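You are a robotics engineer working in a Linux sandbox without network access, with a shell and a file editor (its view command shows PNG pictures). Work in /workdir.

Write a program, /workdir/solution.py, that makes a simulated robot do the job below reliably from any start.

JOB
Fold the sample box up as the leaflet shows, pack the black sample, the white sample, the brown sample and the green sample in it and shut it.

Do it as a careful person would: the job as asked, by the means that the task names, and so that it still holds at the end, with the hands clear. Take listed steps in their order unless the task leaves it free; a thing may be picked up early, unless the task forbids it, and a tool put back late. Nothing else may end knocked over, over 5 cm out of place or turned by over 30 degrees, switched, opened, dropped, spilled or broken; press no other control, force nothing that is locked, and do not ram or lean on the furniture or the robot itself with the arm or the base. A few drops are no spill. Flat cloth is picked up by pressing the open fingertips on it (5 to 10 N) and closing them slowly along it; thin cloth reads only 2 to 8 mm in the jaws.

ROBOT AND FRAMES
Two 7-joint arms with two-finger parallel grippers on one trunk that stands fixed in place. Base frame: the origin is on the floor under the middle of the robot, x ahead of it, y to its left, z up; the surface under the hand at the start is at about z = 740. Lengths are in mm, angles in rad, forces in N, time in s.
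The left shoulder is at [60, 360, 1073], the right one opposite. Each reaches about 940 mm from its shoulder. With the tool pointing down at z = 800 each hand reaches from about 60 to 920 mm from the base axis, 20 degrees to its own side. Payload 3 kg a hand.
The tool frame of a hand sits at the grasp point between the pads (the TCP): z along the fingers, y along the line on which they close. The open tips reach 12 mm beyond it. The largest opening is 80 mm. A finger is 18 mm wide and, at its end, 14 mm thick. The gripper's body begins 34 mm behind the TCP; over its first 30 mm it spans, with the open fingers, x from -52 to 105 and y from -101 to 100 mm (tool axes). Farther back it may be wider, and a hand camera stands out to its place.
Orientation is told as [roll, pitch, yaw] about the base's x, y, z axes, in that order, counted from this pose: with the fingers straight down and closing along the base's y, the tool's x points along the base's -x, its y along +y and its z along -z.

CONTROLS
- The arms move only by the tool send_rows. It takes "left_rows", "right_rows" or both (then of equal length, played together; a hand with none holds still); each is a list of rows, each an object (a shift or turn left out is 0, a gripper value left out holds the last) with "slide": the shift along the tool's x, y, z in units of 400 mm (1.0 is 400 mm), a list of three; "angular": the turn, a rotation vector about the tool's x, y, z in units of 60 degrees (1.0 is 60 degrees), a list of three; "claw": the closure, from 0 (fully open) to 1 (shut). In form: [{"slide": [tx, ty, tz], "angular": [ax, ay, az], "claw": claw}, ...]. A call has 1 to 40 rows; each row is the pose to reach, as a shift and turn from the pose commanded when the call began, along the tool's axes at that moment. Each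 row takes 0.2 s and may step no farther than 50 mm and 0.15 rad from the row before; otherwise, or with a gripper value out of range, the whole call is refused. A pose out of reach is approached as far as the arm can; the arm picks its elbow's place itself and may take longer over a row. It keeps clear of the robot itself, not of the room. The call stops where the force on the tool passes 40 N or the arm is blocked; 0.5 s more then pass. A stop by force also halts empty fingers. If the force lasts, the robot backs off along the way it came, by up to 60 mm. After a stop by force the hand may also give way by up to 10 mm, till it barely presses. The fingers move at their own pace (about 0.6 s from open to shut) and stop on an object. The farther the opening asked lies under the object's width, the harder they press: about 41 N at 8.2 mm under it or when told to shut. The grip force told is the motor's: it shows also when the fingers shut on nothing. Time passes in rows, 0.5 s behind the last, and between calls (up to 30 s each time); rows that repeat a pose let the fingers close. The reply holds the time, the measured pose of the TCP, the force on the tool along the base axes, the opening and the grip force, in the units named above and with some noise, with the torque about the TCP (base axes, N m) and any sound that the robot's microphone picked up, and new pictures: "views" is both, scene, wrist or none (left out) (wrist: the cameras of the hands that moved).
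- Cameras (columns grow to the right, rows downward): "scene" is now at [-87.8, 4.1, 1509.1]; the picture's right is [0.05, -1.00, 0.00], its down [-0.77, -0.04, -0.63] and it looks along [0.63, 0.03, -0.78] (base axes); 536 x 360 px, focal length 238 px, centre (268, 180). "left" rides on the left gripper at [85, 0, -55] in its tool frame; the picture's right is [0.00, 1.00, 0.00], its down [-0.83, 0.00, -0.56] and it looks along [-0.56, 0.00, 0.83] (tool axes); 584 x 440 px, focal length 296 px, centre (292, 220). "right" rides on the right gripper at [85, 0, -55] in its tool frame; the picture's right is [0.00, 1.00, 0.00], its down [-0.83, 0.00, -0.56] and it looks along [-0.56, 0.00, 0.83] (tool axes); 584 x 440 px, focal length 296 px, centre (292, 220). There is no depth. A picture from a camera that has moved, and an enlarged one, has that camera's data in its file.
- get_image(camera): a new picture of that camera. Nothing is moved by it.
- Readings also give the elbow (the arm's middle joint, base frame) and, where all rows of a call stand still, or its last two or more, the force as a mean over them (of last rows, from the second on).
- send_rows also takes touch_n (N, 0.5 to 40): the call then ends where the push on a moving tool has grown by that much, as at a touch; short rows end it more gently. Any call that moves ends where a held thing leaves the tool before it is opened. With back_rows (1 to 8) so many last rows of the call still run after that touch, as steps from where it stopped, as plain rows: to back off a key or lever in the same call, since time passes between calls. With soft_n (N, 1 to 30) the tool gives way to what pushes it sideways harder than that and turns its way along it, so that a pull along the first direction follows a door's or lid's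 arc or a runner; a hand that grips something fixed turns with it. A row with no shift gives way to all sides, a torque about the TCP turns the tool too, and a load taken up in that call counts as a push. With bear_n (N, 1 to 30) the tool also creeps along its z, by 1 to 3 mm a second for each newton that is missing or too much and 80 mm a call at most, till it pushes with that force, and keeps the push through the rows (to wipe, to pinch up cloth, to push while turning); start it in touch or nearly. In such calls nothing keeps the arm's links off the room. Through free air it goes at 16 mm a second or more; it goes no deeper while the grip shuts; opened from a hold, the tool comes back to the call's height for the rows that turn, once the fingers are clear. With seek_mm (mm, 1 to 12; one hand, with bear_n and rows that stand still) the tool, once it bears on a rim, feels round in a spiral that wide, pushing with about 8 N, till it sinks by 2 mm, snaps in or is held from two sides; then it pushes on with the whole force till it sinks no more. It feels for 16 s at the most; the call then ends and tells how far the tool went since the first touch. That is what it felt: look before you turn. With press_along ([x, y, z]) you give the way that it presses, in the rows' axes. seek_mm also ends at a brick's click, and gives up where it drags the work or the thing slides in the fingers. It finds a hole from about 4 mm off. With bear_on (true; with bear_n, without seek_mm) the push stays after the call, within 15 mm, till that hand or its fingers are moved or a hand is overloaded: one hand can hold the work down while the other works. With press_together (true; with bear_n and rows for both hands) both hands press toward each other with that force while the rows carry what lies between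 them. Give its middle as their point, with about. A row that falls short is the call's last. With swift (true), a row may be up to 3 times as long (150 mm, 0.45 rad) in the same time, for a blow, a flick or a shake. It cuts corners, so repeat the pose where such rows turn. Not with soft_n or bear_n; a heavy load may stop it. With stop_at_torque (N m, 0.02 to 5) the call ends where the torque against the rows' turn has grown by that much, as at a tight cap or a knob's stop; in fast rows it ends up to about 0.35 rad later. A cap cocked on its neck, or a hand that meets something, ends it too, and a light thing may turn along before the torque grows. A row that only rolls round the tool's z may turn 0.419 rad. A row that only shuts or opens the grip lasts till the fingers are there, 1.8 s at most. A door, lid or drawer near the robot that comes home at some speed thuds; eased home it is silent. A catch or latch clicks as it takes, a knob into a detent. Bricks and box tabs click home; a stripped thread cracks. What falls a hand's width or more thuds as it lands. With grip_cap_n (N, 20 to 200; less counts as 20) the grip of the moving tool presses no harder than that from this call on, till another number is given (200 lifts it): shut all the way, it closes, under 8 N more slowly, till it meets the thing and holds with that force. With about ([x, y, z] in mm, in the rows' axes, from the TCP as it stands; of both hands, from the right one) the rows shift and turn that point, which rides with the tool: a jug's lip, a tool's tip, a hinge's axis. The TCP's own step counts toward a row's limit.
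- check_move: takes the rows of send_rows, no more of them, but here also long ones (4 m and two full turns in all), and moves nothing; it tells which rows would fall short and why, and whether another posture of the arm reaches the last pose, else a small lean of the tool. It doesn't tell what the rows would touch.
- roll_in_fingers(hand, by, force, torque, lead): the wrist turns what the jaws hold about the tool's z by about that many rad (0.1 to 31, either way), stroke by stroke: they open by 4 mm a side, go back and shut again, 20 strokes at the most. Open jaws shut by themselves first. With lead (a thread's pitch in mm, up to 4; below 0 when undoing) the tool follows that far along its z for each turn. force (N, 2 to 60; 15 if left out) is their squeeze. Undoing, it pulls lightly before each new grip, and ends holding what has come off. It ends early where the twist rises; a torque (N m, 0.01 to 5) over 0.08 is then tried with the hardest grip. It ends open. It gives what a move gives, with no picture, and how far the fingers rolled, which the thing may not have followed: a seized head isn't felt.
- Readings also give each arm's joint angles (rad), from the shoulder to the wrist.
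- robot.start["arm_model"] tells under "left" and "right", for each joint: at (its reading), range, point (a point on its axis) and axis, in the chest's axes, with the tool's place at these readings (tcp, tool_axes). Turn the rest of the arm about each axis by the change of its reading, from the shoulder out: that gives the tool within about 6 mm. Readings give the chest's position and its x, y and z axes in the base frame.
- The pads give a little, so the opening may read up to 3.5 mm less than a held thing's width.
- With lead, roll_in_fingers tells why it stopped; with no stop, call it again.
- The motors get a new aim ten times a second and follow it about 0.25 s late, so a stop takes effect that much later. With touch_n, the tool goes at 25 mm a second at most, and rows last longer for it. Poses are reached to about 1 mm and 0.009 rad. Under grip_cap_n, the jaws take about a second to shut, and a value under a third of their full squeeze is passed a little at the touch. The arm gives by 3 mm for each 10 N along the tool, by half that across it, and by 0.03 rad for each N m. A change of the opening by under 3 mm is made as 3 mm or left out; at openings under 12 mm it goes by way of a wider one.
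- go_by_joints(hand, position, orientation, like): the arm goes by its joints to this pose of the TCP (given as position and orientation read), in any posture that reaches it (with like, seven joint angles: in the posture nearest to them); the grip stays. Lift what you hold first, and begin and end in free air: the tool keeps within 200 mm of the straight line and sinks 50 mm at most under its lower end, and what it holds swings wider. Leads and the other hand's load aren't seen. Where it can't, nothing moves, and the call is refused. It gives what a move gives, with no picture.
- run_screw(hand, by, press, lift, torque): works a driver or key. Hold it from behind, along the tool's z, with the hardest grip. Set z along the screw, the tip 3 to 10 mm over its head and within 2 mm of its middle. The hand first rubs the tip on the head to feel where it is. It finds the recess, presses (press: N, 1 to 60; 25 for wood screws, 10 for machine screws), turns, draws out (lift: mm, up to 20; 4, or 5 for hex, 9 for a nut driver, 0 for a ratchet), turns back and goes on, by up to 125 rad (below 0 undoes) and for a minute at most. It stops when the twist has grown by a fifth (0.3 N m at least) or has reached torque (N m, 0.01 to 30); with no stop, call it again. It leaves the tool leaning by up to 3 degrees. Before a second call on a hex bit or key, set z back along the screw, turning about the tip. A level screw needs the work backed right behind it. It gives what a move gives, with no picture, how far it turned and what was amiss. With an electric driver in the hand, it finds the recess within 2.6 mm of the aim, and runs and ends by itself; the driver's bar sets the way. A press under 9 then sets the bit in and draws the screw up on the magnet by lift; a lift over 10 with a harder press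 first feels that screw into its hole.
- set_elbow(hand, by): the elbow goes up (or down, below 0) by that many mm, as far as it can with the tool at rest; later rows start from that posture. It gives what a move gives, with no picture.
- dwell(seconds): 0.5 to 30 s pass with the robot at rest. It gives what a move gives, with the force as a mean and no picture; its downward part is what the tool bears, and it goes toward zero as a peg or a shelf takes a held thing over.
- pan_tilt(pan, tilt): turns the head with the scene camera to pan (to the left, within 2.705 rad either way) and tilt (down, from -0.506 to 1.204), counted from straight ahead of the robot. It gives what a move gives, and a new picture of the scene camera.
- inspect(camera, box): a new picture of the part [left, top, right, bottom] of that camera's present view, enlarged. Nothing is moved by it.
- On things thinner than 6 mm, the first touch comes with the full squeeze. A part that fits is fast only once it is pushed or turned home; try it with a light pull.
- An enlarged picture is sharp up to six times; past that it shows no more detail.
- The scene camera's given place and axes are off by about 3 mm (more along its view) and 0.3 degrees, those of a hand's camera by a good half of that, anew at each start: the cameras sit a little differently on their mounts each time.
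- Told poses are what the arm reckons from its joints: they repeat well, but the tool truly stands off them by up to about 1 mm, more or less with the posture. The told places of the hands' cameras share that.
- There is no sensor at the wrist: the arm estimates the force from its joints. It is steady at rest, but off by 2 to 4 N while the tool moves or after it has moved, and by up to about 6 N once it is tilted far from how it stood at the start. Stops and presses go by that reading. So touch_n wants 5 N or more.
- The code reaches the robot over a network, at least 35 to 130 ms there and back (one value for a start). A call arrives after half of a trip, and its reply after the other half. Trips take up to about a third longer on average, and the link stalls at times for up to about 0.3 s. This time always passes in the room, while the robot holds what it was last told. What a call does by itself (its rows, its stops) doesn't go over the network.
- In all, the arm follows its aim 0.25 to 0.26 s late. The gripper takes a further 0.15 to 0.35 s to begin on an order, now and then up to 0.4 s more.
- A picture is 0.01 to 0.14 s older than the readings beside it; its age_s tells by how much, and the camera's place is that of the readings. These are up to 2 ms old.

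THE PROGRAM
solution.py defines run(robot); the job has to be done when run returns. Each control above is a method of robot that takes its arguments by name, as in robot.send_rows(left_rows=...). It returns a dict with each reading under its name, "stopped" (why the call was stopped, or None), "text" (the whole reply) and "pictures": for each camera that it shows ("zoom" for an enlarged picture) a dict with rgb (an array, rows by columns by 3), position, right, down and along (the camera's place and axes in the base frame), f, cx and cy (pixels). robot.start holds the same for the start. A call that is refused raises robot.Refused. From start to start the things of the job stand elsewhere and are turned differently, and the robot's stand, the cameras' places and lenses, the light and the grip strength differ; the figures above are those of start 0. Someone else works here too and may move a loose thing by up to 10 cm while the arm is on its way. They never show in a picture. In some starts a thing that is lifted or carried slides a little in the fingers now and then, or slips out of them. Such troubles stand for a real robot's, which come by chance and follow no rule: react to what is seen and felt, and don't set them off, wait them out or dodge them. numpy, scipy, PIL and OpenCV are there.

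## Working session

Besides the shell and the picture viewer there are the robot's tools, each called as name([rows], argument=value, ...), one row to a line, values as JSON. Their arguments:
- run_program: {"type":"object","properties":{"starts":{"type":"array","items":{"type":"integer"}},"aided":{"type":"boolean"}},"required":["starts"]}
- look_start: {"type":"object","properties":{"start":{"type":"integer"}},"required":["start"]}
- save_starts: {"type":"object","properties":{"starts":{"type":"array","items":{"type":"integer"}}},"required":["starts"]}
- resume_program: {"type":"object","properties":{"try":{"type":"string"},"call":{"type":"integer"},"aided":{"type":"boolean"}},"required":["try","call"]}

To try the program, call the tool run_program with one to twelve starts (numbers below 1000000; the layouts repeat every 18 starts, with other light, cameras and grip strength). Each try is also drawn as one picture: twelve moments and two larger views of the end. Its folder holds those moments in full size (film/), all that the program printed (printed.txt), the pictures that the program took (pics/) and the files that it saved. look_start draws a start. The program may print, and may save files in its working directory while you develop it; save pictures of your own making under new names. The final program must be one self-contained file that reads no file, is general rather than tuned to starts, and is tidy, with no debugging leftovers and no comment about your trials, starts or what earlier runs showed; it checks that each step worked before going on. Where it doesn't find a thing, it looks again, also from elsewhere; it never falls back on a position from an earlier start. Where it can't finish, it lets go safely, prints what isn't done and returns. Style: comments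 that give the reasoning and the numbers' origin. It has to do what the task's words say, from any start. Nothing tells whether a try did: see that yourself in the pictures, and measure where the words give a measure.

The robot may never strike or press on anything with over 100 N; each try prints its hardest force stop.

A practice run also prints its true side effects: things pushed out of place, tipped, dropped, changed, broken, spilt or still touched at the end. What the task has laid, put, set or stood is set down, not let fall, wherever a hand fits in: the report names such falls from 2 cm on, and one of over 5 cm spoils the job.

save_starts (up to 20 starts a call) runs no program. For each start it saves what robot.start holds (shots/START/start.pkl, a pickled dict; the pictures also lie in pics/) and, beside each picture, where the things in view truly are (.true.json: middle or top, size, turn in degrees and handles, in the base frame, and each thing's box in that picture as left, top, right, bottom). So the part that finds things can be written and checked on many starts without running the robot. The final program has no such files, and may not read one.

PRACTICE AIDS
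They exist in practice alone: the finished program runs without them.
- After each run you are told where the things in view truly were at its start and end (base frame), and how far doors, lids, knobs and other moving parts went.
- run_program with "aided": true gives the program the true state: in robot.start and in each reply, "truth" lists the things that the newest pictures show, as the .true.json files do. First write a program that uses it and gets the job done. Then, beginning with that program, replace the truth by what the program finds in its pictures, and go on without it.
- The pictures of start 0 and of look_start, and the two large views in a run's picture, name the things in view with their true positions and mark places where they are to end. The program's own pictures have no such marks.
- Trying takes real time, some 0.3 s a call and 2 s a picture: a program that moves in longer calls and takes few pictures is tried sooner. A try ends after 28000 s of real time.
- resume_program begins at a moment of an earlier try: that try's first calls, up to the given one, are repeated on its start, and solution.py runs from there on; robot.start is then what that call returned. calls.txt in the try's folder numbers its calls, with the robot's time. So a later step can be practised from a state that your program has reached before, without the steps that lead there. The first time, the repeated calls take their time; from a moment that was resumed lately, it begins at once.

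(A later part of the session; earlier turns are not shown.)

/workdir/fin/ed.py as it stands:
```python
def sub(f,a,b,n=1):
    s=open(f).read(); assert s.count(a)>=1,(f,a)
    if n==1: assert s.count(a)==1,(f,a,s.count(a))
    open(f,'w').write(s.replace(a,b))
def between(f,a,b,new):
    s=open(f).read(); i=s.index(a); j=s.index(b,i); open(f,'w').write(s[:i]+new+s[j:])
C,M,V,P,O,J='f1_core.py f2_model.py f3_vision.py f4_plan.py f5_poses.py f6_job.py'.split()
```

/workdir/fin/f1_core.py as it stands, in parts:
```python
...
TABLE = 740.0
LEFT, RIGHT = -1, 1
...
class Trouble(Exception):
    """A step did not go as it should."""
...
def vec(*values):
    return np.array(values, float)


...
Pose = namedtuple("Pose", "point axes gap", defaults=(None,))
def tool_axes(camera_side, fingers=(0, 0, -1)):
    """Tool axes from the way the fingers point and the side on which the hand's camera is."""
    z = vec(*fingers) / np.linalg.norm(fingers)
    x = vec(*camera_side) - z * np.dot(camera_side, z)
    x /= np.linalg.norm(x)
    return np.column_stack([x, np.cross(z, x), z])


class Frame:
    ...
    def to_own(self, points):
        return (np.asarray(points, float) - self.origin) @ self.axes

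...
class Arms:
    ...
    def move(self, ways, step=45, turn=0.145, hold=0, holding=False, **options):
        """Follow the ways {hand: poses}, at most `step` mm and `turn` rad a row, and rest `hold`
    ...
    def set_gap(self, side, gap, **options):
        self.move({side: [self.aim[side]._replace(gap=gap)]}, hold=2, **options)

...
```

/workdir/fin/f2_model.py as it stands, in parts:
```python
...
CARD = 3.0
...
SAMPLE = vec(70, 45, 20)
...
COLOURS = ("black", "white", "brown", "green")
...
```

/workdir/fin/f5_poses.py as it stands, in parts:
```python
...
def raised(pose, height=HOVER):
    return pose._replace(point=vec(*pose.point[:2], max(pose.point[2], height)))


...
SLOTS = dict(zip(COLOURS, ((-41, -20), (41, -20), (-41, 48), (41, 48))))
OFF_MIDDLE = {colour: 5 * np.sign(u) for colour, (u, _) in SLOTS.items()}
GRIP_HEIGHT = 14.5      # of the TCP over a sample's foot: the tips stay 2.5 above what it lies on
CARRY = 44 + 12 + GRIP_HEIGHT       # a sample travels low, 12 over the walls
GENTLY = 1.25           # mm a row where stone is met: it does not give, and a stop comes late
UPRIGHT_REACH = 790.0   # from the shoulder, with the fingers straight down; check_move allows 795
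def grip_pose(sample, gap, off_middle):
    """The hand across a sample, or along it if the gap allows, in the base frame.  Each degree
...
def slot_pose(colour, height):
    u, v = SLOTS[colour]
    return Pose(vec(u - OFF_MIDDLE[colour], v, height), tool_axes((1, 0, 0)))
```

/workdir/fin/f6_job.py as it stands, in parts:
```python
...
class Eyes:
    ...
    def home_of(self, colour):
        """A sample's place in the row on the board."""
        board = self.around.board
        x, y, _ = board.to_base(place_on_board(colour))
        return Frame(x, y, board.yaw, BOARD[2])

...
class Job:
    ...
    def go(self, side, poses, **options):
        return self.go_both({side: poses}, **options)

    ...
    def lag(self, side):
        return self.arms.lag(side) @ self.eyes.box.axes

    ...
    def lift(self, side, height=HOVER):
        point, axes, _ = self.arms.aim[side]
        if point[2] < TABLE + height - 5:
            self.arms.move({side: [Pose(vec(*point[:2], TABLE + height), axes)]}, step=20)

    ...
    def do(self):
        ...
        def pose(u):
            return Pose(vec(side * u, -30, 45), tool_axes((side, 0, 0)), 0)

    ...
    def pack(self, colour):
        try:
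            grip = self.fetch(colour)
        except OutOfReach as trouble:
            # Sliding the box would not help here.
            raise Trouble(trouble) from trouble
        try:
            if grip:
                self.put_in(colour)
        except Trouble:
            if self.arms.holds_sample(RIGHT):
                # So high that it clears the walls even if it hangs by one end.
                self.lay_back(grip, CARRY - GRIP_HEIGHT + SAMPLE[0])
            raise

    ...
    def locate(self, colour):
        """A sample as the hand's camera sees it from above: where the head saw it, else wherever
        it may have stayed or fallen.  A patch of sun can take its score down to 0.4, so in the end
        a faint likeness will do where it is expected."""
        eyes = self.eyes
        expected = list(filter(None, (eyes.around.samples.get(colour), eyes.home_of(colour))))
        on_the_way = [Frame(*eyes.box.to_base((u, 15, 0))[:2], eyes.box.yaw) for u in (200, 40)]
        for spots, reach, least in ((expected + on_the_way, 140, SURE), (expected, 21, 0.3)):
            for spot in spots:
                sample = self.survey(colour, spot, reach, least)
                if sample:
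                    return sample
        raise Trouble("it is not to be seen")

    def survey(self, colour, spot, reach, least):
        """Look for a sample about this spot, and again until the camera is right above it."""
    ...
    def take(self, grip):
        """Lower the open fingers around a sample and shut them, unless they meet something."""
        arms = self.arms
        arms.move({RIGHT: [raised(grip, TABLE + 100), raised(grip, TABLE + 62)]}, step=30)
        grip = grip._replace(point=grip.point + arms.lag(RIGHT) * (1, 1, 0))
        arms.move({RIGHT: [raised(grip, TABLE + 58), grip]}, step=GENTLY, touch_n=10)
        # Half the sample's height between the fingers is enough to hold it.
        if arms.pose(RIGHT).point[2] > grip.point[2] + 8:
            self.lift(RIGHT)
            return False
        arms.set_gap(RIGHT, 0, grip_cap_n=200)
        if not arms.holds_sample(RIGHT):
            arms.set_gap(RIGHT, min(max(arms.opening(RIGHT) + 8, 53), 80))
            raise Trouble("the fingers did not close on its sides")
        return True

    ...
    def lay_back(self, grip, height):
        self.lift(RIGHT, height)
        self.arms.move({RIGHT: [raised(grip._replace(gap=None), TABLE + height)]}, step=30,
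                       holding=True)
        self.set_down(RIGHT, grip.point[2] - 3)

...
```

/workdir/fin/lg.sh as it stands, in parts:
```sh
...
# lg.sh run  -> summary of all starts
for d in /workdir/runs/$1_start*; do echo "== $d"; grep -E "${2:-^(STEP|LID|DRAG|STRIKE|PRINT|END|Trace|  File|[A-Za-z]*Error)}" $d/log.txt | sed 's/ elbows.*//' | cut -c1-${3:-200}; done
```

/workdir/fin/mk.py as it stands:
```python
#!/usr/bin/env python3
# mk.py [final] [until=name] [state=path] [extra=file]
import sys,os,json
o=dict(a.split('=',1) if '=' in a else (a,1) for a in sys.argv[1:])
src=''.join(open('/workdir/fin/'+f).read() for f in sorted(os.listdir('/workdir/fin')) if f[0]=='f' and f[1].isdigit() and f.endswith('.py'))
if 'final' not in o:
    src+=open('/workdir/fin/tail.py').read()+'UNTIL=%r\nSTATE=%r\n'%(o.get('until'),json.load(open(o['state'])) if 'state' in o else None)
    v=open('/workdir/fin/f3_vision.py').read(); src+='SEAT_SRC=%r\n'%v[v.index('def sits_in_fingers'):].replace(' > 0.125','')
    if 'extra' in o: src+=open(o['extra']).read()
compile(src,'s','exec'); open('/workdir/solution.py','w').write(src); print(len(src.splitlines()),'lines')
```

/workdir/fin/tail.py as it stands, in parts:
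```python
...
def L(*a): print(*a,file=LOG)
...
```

View /workdir/pics/m164.png

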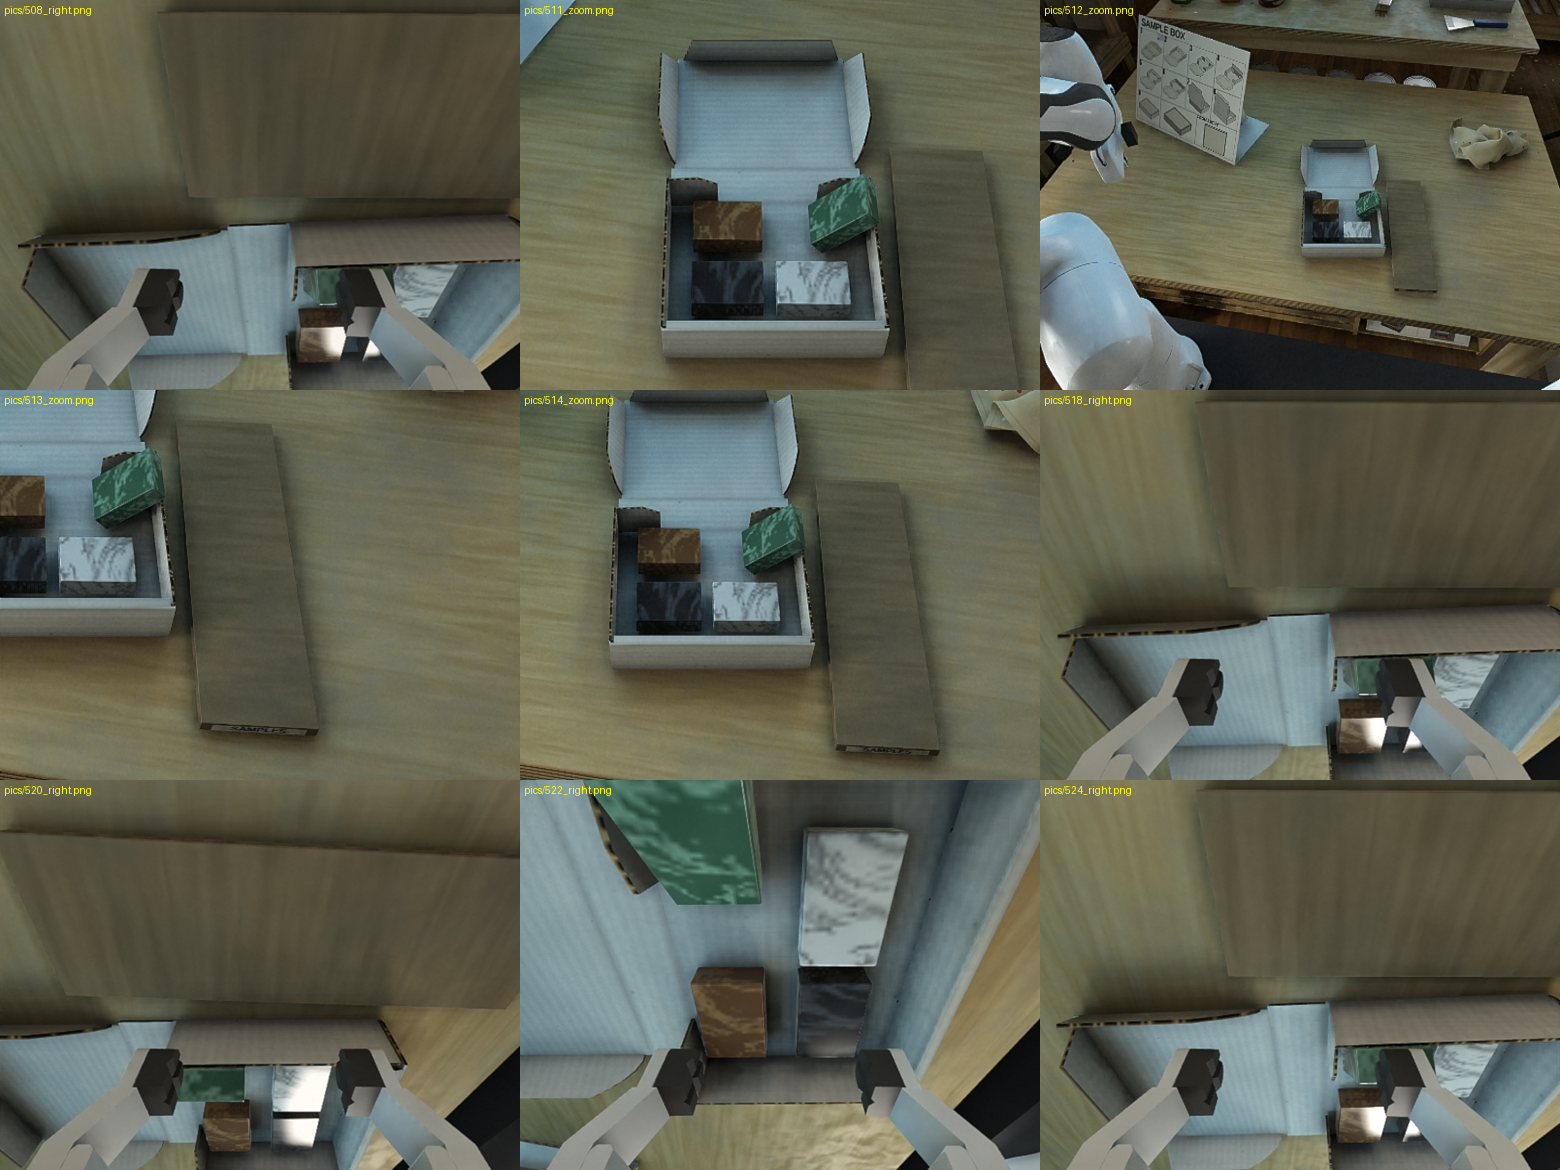

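```bash
cd /workdir/fin; cp f6_job.py old/f6_v6.py
cat > /tmp/e.py <<'EOF'
import sys; sys.path.insert(0,'/workdir/fin')
from ed import *
sub(J,'''        raise Trouble("it is not to be seen")

''','''        if self.take_off_wall(colour):
            return self.locate(colour)
        raise Trouble("it is not to be seen")

    def take_off_wall(self, colour):
        """One that slipped while it crossed the side wall leans on it, and its outline is not known
        then.  The jaws feel for an end of it along its row: over the wall, on either side, and on
        the floor.  Set down on the board, it tips flat."""
        eyes = self.eyes
        for u, z, off_middle in ((91, 59, -25), (112, 59, 25), (38, CARD + GRIP_HEIGHT, 25)):
            grip = eyes.box.pose(Pose(vec(u, SLOTS[colour][1], z), tool_axes((1, 0, 0)), 58))
            with contextlib.suppress(Trouble):
                if self.take(grip):
                    eyes.around.samples[colour] = eyes.home_of(colour)
                    self.lay_back(grip_pose(eyes.home_of(colour), 58, off_middle), HANGING)
                    self.lift(RIGHT, HANGING)
                    return True
        return False

''')
sub(J,'''                # So high that it clears the walls even if it hangs by one end.
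                self.lay_back(grip, CARRY - GRIP_HEIGHT + SAMPLE[0])
''','''                self.lay_back(grip, HANGING)
''')
sub(O,'''GENTLY =''','''HANGING = 44 + 12 + SAMPLE[0]       # so high that it clears them even if it hangs by one end
GENTLY =''')
sub(J,'''        arms.move({RIGHT: [raised(grip, TABLE + 100), raised(grip, TABLE + 62)]}, step=30)
        grip = grip._replace(point=grip.point + arms.lag(RIGHT) * (1, 1, 0))
        arms.move({RIGHT: [raised(grip, TABLE + 58), grip]}, step=GENTLY, touch_n=10)
''','''        near = max(TABLE + 62, grip.point[2] + 30)
        arms.move({RIGHT: [raised(grip, near + 38), raised(grip, near)]}, step=30)
        grip = grip._replace(point=grip.point + arms.lag(RIGHT) * (1, 1, 0))
        arms.move({RIGHT: [raised(grip, near - 4), grip]}, step=GENTLY, touch_n=10)
''')
EOF
python3 /tmp/e.py
cat > xs/drop.py <<'EOF'
def CUSTOM(job,P):
    carry=job.carry_sample
    b=job.eyes.box.place
    key=min(DROPS,key=lambda k:np.hypot(k[0]-b[0],k[1]-b[1]))
    drops=dict(zip(COLOURS,DROPS[key]))
    def carry2(colour,way):
        if colour in drops and abs(job.eyes.box.to_own(way[-1].point)[0])<60:
            u=drops.pop(colour)
            if u:
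                over=slot_pose(colour,CARRY)
                job.go(RIGHT,[over._replace(point=vec(u-OFF_MIDDLE[colour],over.point[1],CARRY))],step=30,holding=True)
                job.arms.set_gap(RIGHT,70)
                L('DROPPED',colour,u)
                raise Trouble('test')
        return carry(colour,way)
    job.carry_sample=carry2
    job.do()
DROPS={(479,182):(75,95,85,108),(568,156):(118,80,128,76),(528,37):(92,110,72,96)}
EOF
./mk.py extra=xs/drop.py; awk 'length>100' f?_*.py
```

```text
2255 lines
```

run_program(starts=[2,6,4], aided=true)

```text
start 2: the program ran to its end; ended at 1192 s after 710 calls; force stops 0; side effects: stone green was dropped, not set down; sample was let fall 6 cm into its place; picture: runs/121_start2/film.png
truly, at the start (base frame, mm): sample box middle [479.0, 182.0, 741.0], turned -101.0 degrees; sample middle [340.0, -150.0, 762.0], turned -81.0 degrees; sample box inside top [481.0, 181.0, 743.0], turned -101.0 degrees; sample middle [417.0, -143.0, 762.0], turned -88.0 degrees; sample middle [495.0, -135.0, 762.0], turned -86.0 degrees; sample middle [573.0, -128.0, 762.0], turned -79.0 degrees; sample box left back ear middle [604.0, 282.0, 741.0], turned to 0.0 degrees (shut 90.0, open 0.0); sample box left side middle [503.0, 302.0, 741.0], turned to 0.0 degrees (shut 90.0, open 0.0); sample box back wall middle [581.0, 161.0, 741.0], turned to -0.0 degrees (shut 90.0, open 0.0); sample box left lid wing middle [702.0, 253.0, 741.0], turned to 0.0 degrees (shut 90.0, open 0.0); sample box lid middle [677.0, 142.0, 741.0], turned to 0.0 degrees (shut 90.0, open 0.0); sample box left front ear middle [400.0, 323.0, 741.0], turned to -0.0 degrees (shut 90.0, open 0.0); sample box front wall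 middle [378.0, 202.0, 741.0], turned to -0.0 degrees (shut 90.0, open 0.0); sample box wall top middle [354.0, 207.0, 741.0], turned to -0.0 degrees (shut 90.0, open 0.0); sample box right back ear middle [556.0, 41.0, 741.0], turned to 0.0 degrees (shut 90.0, open 0.0); sample box lid flap middle [768.0, 124.0, 741.0], turned to 0.0 degrees (shut 90.0, open 0.0)
truly, at the end (base frame, mm): sample box middle [450.0, 18.0, 741.0], turned -80.0 degrees; sample middle [421.0, 62.0, 753.0], turned -81.0 degrees; sample box inside top [452.0, 18.0, 743.0], turned -80.0 degrees; sample middle [437.0, -25.0, 753.0], turned 100.0 degrees; sample middle [490.0, 68.0, 753.0], turned -80.0 degrees; sample middle [451.0, -114.0, 774.0], turned 22.0 degrees; box leaflet middle [755.0, 552.0, 873.0], turned -109.0 degrees; drop cloth middle [779.0, -389.0, 765.0], its own corners [[858.0, -486.0, 747.0], [811.0, -392.0, 741.0], [860.0, -312.0, 780.0], [696.0, -386.0, 743.0]], 16% lying open
truly, parts that move: sample box left back ear turns from 90 (shut) to 0 (open) degrees: 0 at the start, -22.2 to 150.9 on the way, 88.2 at the end; sample box left side turns from 90 (shut) to 0 (open) degrees: 0 at the start, 0 to 143.9 on the way, 89.5 at the end; sample box back wall turns from 90 (shut) to 0 (open) degrees: -0 at the start, -1 to 0.2 on the way, 0 at the end; sample box left lid wing turns from 90 (shut) to 0 (open) degrees: 0 at the start, -0.1 to 100 on the way, 56.4 at the end; sample box lid turns from 90 (shut) to 0 (open) degrees: 0 at the start, -0.1 to 0.1 on the way, -0 at the end; sample box left front ear turns from 90 (shut) to 0 (open) degrees: -0 at the start, -22.2 to 151 on the way, 89.5 at the end; sample box front wall turns from 90 (shut) to 0 (open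) degrees: -0 at the start, -0 to 90.6 on the way, 89.4 at the end; sample box wall top turns from 90 (shut) to 0 (open) degrees: -0 at the start, -0 to 97.5 on the way, 81.2 at the end
Trouble with the left ears: stopped in row 10 (left hand): the arm was blocked (arm near the robot's body); the commanded pose is now the measured one
Trouble with the black sample: stopped in row 3 (right hand): the held thing left the tool; the commanded pose is now the measured one
Trouble with the black sample: test
Trouble with the black sample: the fingers did not close on its sides
Trouble with the white sample: test
Trouble with the brown sample: stopped in row 1 (right hand): the held thing left the tool; the commanded pose is now the measured one
Trouble with the brown sample: test
Trouble with the green sample: test
Trouble with the green sample: it is not to be seen
Trouble with the green sample: it is not to be seen
Trouble with the green sample: it is not to be seen
Trouble with the green sample: it is not to be seen

start 6: the program ran to its end; ended at 1243 s after 701 calls; force stops 0; side effects: none; picture: runs/121_start6/film.png
truly, at the start (base frame, mm): sample box middle [568.0, 156.0, 741.0], turned -97.0 degrees; sample middle [471.0, -169.0, 762.0], turned -76.0 degrees; sample box inside top [570.0, 156.0, 743.0], turned -97.0 degrees; sample middle [548.0, -153.0, 762.0], turned -83.0 degrees; sample middle [624.0, -138.0, 762.0], turned -81.0 degrees; sample middle [701.0, -123.0, 762.0], turned -74.0 degrees; sample box left front ear middle [478.0, 291.0, 741.0], turned to -0.0 degrees (shut 90.0, open 0.0); sample box left side middle [583.0, 279.0, 741.0], turned to 0.0 degrees (shut 90.0, open 0.0); sample box front wall middle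 [466.0, 168.0, 741.0], turned to -0.0 degrees (shut 90.0, open 0.0); sample box wall top middle [441.0, 171.0, 741.0], turned to -0.0 degrees (shut 90.0, open 0.0); sample box inner wall middle [417.0, 174.0, 741.0], turned to -0.0 degrees (shut 90.0, open 0.0); sample board middle [586.0, -146.0, 746.0], turned -79.0 degrees; sample box left back ear middle [684.0, 267.0, 741.0], turned to 0.0 degrees (shut 90.0, open 0.0); sample box back wall middle [671.0, 144.0, 741.0], turned to -0.0 degrees (shut 90.0, open 0.0); sample box right front ear middle [449.0, 47.0, 741.0], turned to -0.0 degrees (shut 90.0, open 0.0); sample box right side middle [554.0, 34.0, 741.0], turned to 0.0 degrees (shut 90.0, open 0.0)
truly, at the end (base frame, mm): sample box inside top [504.0, 78.0, 743.0], turned -86.0 degrees; sample box left side middle [495.0, 179.0, 763.0], turned to 90.0 degrees (shut 90.0, open 0.0); sample box left lid wing middle [497.0, 176.0, 765.0], turned to 87.5 degrees (shut 90.0, open 0.0)
truly, parts that move: sample box left front ear turns from 90 (shut) to 0 (open) degrees: -0 at the start, -22 to 141.7 on the way, 89.5 at the end; sample box left side turns from 90 (shut) to 0 (open) degrees: 0 at the start, 0 to 143.8 on the way, 90 at the end; sample box front wall turns from 90 (shut) to 0 (open) degrees: -0 at the start, -0 to 90.6 on the way, 89.4 at the end; sample box wall top turns from 90 (shut) to 0 (open) degrees: -0 at the start, -0 to 98.3 on the way, 81 at the end; sample box inner wall turns from 90 (shut) to 0 (open) degrees: -0 at the start, -0 to 109.4 on the way, 98 at the end; sample box left back ear turns from 90 (shut) to 0 (open) degrees: 0 at the start, -22 to 151.5 on the way, 90 at the end; sample box back wall turns from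 90 (shut) to 0 (open) degrees: -0 at the start, -0.9 to 90.6 on the way, 90.6 at the end; sample box right front ear turns from 90 (shut) to 0 (open) degrees: -0 at the start, -11.8 to 148.3 on the way, 89.5 at the end
Trouble with the black sample: test
Trouble with the black sample: the fingers did not close on its sides
Trouble with the white sample: test
Trouble with the brown sample: test
Trouble with the brown sample: it is not to be seen
Trouble with the brown sample: it is not to be seen
Trouble with the brown sample: it is not to be seen
Trouble with the green sample: test

start 4: the program ran to its end; ended at 902 s after 511 calls; force stops 0; side effects: none; picture: runs/121_start4/film.png
truly, at the start (base frame, mm): sample box middle [528.0, 37.0, 741.0], turned -85.0 degrees; sample middle [778.0, -335.0, 762.0], turned 60.0 degrees; sample box inside top [530.0, 37.0, 743.0], turned -85.0 degrees; sample middle [712.0, -292.0, 762.0], turned 53.0 degrees; sample middle [647.0, -250.0, 762.0], turned 55.0 degrees; sample middle [581.0, -207.0, 762.0], turned 62.0 degrees; sample box front wall middle [425.0, 27.0, 741.0], turned to -0.0 degrees (shut 90.0, open 0.0); sample box wall top middle [401.0, 24.0, 741.0], turned to -0.0 degrees (shut 90.0, open 0.0); sample box left side middle [516.0, 159.0, 741.0], turned to 0.0 degrees (shut 90.0, open 0.0); sample box left front ear middle [412.0, 149.0, 741.0], turned to -0.0 degrees (shut 90.0, open 0.0); sample box inner wall middle [376.0, 22.0, 741.0], turned to 0.0 degrees (shut 90.0, open 0.0); sample box back wall middle [631.0, 46.0, 741.0], turned to -0.0 degrees (shut 90.0, open 0.0); sample box right side middle [540.0, -86.0, 741.0], turned to 0.0 degrees (shut 90.0, open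 0.0); sample box right front ear middle [435.0, -96.0, 741.0], turned to -0.0 degrees (shut 90.0, open 0.0); sample box left back ear middle [619.0, 169.0, 741.0], turned to 0.0 degrees (shut 90.0, open 0.0); sample board middle [679.0, -271.0, 746.0], turned 57.0 degrees
truly, at the end (base frame, mm): sample box middle [440.0, -43.0, 741.0], turned -76.0 degrees; sample middle [437.0, -114.0, 778.0], turned 173.0 degrees; sample box inside top [441.0, -43.0, 743.0], turned -76.0 degrees; sample middle [712.0, -292.0, 762.0], turned 53.0 degrees; sample middle [647.0, -250.0, 762.0], turned 55.0 degrees; sample middle [581.0, -207.0, 762.0], turned 62.0 degrees; box leaflet middle [726.0, 421.0, 873.0], turned -86.0 degrees; sample board middle [680.0, -271.0, 746.0], turned 57.0 degrees
truly, parts that move: sample box front wall turns from 90 (shut) to 0 (open) degrees: -0 at the start, -0 to 91 on the way, 89.4 at the end; sample box wall top turns from 90 (shut) to 0 (open) degrees: -0 at the start, -0 to 98.5 on the way, 80.4 at the end; sample box left side turns from 90 (shut) to 0 (open) degrees: 0 at the start, 0 to 141.9 on the way, 90.3 at the end; sample box left front ear turns from 90 (shut) to 0 (open) degrees: -0 at the start, -16.7 to 153.1 on the way, 89.6 at the end; sample box inner wall turns from 90 (shut) to 0 (open) degrees: 0 at the start, 0 to 108.4 on the way, 98.5 at the end; sample box back wall turns from 90 (shut) to 0 (open) degrees: -0 at the start, -0.9 to 0.6 on the way, 0.5 at the end; sample box right side turns from 90 (shut) to 0 (open) degrees: 0 at the start, 0 to 142.8 on the way, 88.6 at the end; sample box right front ear turns from 90 (shut) to 0 (open) degrees: -0 at the start, -19.2 to 154.4 on the way, 89.5 at the end
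Trouble with the black sample: test
Trouble with the black sample: it is not to be seen
Trouble with the black sample: it is not to be seen
Trouble with the black sample: it is not to be seen
Trouble with the black sample: it is not to be seen
```

```bash
cd /workdir/fin; ./mk.py final >/dev/null; cp old/final_v6.py ../solution.py; cd ../runs; for s in 2 6 4; do echo "=== $s"; awk '/DROPPED black/{p=1} /STEP .*lid/{p=0} p' 121_start$s/log.txt | grep -E "DROPPED|SAMPLE.* scene reach [12][0-9][0-9]|touch_n': 10|grip_cap|^PRINT|^STEP" | sed "s/ STOP.*/ STOP/; s/ elbows.*//; s/send_ [0-9]* {'touch_n': 10}/down/; s/send_ [0-9]* {'grip_cap_n': 200}/shut/; s/ F([^)]*)//; s/Trouble with the//" | cut -c1-110 | awk '/not to be seen/{n++} /DROPPED/{n=0} n<2' ; done
```

```text
=== 2
DROPPED black 75
PRINT #376  black sample: test
 SAMPLE #382 p101 black scene reach 227 h3 0.61 (492,126,10) err(-85.0,-144.9,-88.0) z23
STEP #384 t=659 black sample ['right'] room 20
  #396 685 down R(-77.7,52.3,17.7) w53.3  
  #397 687 shut R(-78.6,52.1,17.8) w3.2  
PRINT #398  black sample: the fingers did not close on its sides
 SAMPLE #407 p112 black scene reach 217 h3 0.77 (437,-44,-82) err(-3.9,0.3,0.0) z3
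STEP #409 t=700 black sample ['right'] room 25
  #413 715 down R(63.3,-23.9,18.2) w53.3  
  #414 716 shut R(62.7,-24.0,18.1) w44.6  
STEP #432 t=734 white sample ['right'] room 26
  #436 746 down R(149.2,-59.5,29.1) w60.5  
  #437 748 shut R(149.2,-59.6,29.2) w44.6  
DROPPED white 95
PRINT #440  white sample: test
 SAMPLE #447 p127 white scene reach 211 h3 0.73 (433,-12,-78) err(1.0,2.2,1.0) z3
STEP #449 t=759 white sample ['right'] room 26
  #453 773 down R(22.6,-19.1,18.1) w53.3  
  #454 774 shut R(22.6,-19.1,18.2) w44.6  
STEP #472 t=791 brown sample ['right'] room 26
  #476 803 down R(166.0,17.8,27.2) w59.8  
  #477 805 shut R(166.0,17.8,27.2) w44.6  
PRINT #479  brown sample: stopped in row 1 (right hand): the held thing left the tool; the commanded pose is n
STEP #486 t=812 brown sample ['right'] room 26
  #490 824 down R(179.6,16.3,26.5) w60.1  
  #491 826 shut R(179.5,16.3,26.6) w45.0  
DROPPED brown 85
PRINT #496  brown sample: test
 SAMPLE #503 p147 brown scene reach 206 h3 0.47 (532,-50,-43) err(-15.6,-15.7,37.0) z25
STEP #505 t=837 brown sample ['right'] room 26
  #515 853 down R(90.8,47.7,60.4) w57.2  
  #516 855 shut R(90.8,47.6,60.5) w45.0  
  #532 886 down R(191.0,8.1,26.5) w60.1  
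  #533 888 shut R(190.8,8.0,26.5) w44.6  
STEP #554 t=908 green sample ['right'] room 26
  #558 921 down R(159.7,96.6,25.6) w59.8  
  #559 922 shut R(159.7,96.6,25.7) w45.4  
DROPPED green 108
PRINT #564  green sample: test
 SAMPLE #571 p171 green scene reach 200 h3 0.32 (527,-96,30) err(-4.2,9.3,-70.0) z34
STEP #573 t=934 green sample ['right'] room 26
  #583 953 down R(91.1,48.4,58.7) w57.2  
  #584 955 shut R(91.1,48.5,58.7) w45.0  
  #608 1001 down R(90.9,48.5,58.6) w57.2  
  #609 1003 shut R(90.8,48.5,58.7) w0.0  
  #612 1011 down R(111.2,48.3,69.0) w58.0 STOP
  #615 1022 down R(38.2,49.2,17.5) w58.0  
  #616 1024 shut R(38.2,49.2,17.6) w0.0  
PRINT #617  green sample: it is not to be seen
 SAMPLE #624 p186 green scene reach 201 h3 0.42 (471,-111,17) err(-19.5,2.9,-4.0) z24
STEP #626 t=1032 green sample ['right'] room 26
  #638 1055 down R(90.6,47.6,57.5) w57.2  
  #639 1057 shut R(91.4,47.5,57.1) w0.0  
  #642 1065 down R(112.0,48.4,68.5) w57.6 STOP
  #645 1075 down R(37.9,48.7,18.0) w57.6  
  #646 1077 shut R(37.9,48.8,18.0) w0.0  
=== 6
DROPPED black 118
PRINT #376  black sample: test
 SAMPLE #382 p98 black scene reach 265 h3 0.57 (555,178,7) err(-99.5,-185.8,-83.0) z25
STEP #384 t=682 black sample ['right'] room 27
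  #396 708 down R(-79.5,50.3,17.6) w53.2  
  #397 710 shut R(-79.6,50.4,17.9) w3.0  
PRINT #398  black sample: the fingers did not close on its sides
 SAMPLE #405 p107 black scene reach 253 h3 0.91 (477,-84,97) err(-0.1,-0.0,5.0) z6
STEP #407 t=723 black sample ['right'] room 28
  #411 737 down R(166.2,-38.0,16.3) w59.5  
  #412 739 shut R(166.2,-37.9,16.3) w45.2  
STEP #430 t=760 white sample ['right'] room 28
  #434 773 down R(230.5,29.4,25.8) w60.0  
  #435 774 shut R(230.5,29.4,25.8) w45.0  
DROPPED white 80
PRINT #440  white sample: test
 SAMPLE #447 p121 white scene reach 245 h3 0.48 (502,6,-63) err(-4.2,-16.3,23.0) z24
STEP #449 t=786 white sample ['right'] room 28
  #459 804 down R(91.1,-20.3,58.8) w57.2  
  #460 806 shut R(91.0,-20.5,58.8) w45.0  
  #472 835 down R(242.1,27.0,26.3) w60.0  
  #473 836 shut R(242.2,26.9,26.3) w45.0  
STEP #491 t=858 brown sample ['right'] room 28
  #495 871 down R(230.2,107.2,27.2) w60.0  
  #496 872 shut R(230.2,107.3,27.2) w44.8  
DROPPED brown 128
PRINT #501  brown sample: test
 SAMPLE #508 p140 brown scene reach 237 h3 0.43 (574,-49,37) err(-1.9,4.9,-57.0) z22
STEP #510 t=885 brown sample ['right'] room 27
  #522 907 down R(91.5,48.0,60.0) w57.0  
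  #523 908 shut R(91.5,48.0,60.0) w0.0  
  #526 916 down R(112.1,49.2,74.3) w58.2 STOP
  #529 926 down R(37.7,47.5,17.6) w58.2  
  #530 928 shut R(37.7,47.6,17.6) w0.0  
PRINT #531  brown sample: it is not to be seen
 SAMPLE #538 p149 brown scene reach 237 h3 0.50 (337,-40,-12) err(129.8,105.5,75.0) z3
STEP #540 t=937 brown sample ['right'] room 27
  #550 956 down R(91.3,48.5,58.8) w57.2  
  #551 958 shut R(91.4,48.4,58.8) w0.0  
  #554 966 down R(112.0,49.0,74.3) w58.2 STOP
  #557 976 down R(38.4,47.5,17.6) w58.2  
  #558 978 shut R(38.4,47.5,17.8) w0.0  
DROPPED green 76
PRINT #631  green sample: test
 SAMPLE #638 p180 green scene reach 229 h3 0.47 (578,10,-59) err(-9.9,-16.6,27.0) z23
STEP #640 t=1104 green sample ['right'] room 27
  #650 1123 down R(91.0,47.5,57.8) w57.0  
  #651 1125 shut R(91.0,47.4,57.8) w45.0  
  #661 1152 down R(215.9,178.0,26.1) w60.0  
  #662 1154 shut R(215.9,178.0,26.2) w45.2  
=== 4
DROPPED black 92
PRINT #382  black sample: test
 SAMPLE #389 p97 black scene reach 297 h3 0.49 (480,46,15) err(-83.3,-143.5,77.0) z28
STEP #391 t=666 black sample ['right'] room 16
  #403 690 down R(91.6,-19.5,59.4) w56.9  
  #404 693 shut R(91.6,-19.6,59.4) w0.0  
  #407 702 down R(112.3,-20.5,59.2) w58.0  
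  #408 704 shut R(112.2,-20.5,59.2) w0.0  
  #411 715 down R(37.8,-19.2,17.9) w57.6  
  #412 717 shut R(37.9,-19.2,18.0) w0.0  
PRINT #413  black sample: it is not to be seen
 SAMPLE #420 p106 black scene reach 297 h3 0.51 (481,46,15) err(-84.1,-143.5,22.0) z28
STEP #422 t=724 black sample ['right'] room 15
  #436 750 down R(91.6,-19.7,59.8) w56.9  
  #437 752 shut R(91.5,-19.8,59.8) w0.0  
  #440 761 down R(112.2,-19.6,59.8) w57.6  
  #441 763 shut R(112.1,-19.6,59.8) w0.0  
  #444 774 down R(38.5,-19.3,18.3) w58.0  
  #445 776 shut R(38.4,-19.4,18.3) w0.0  
```

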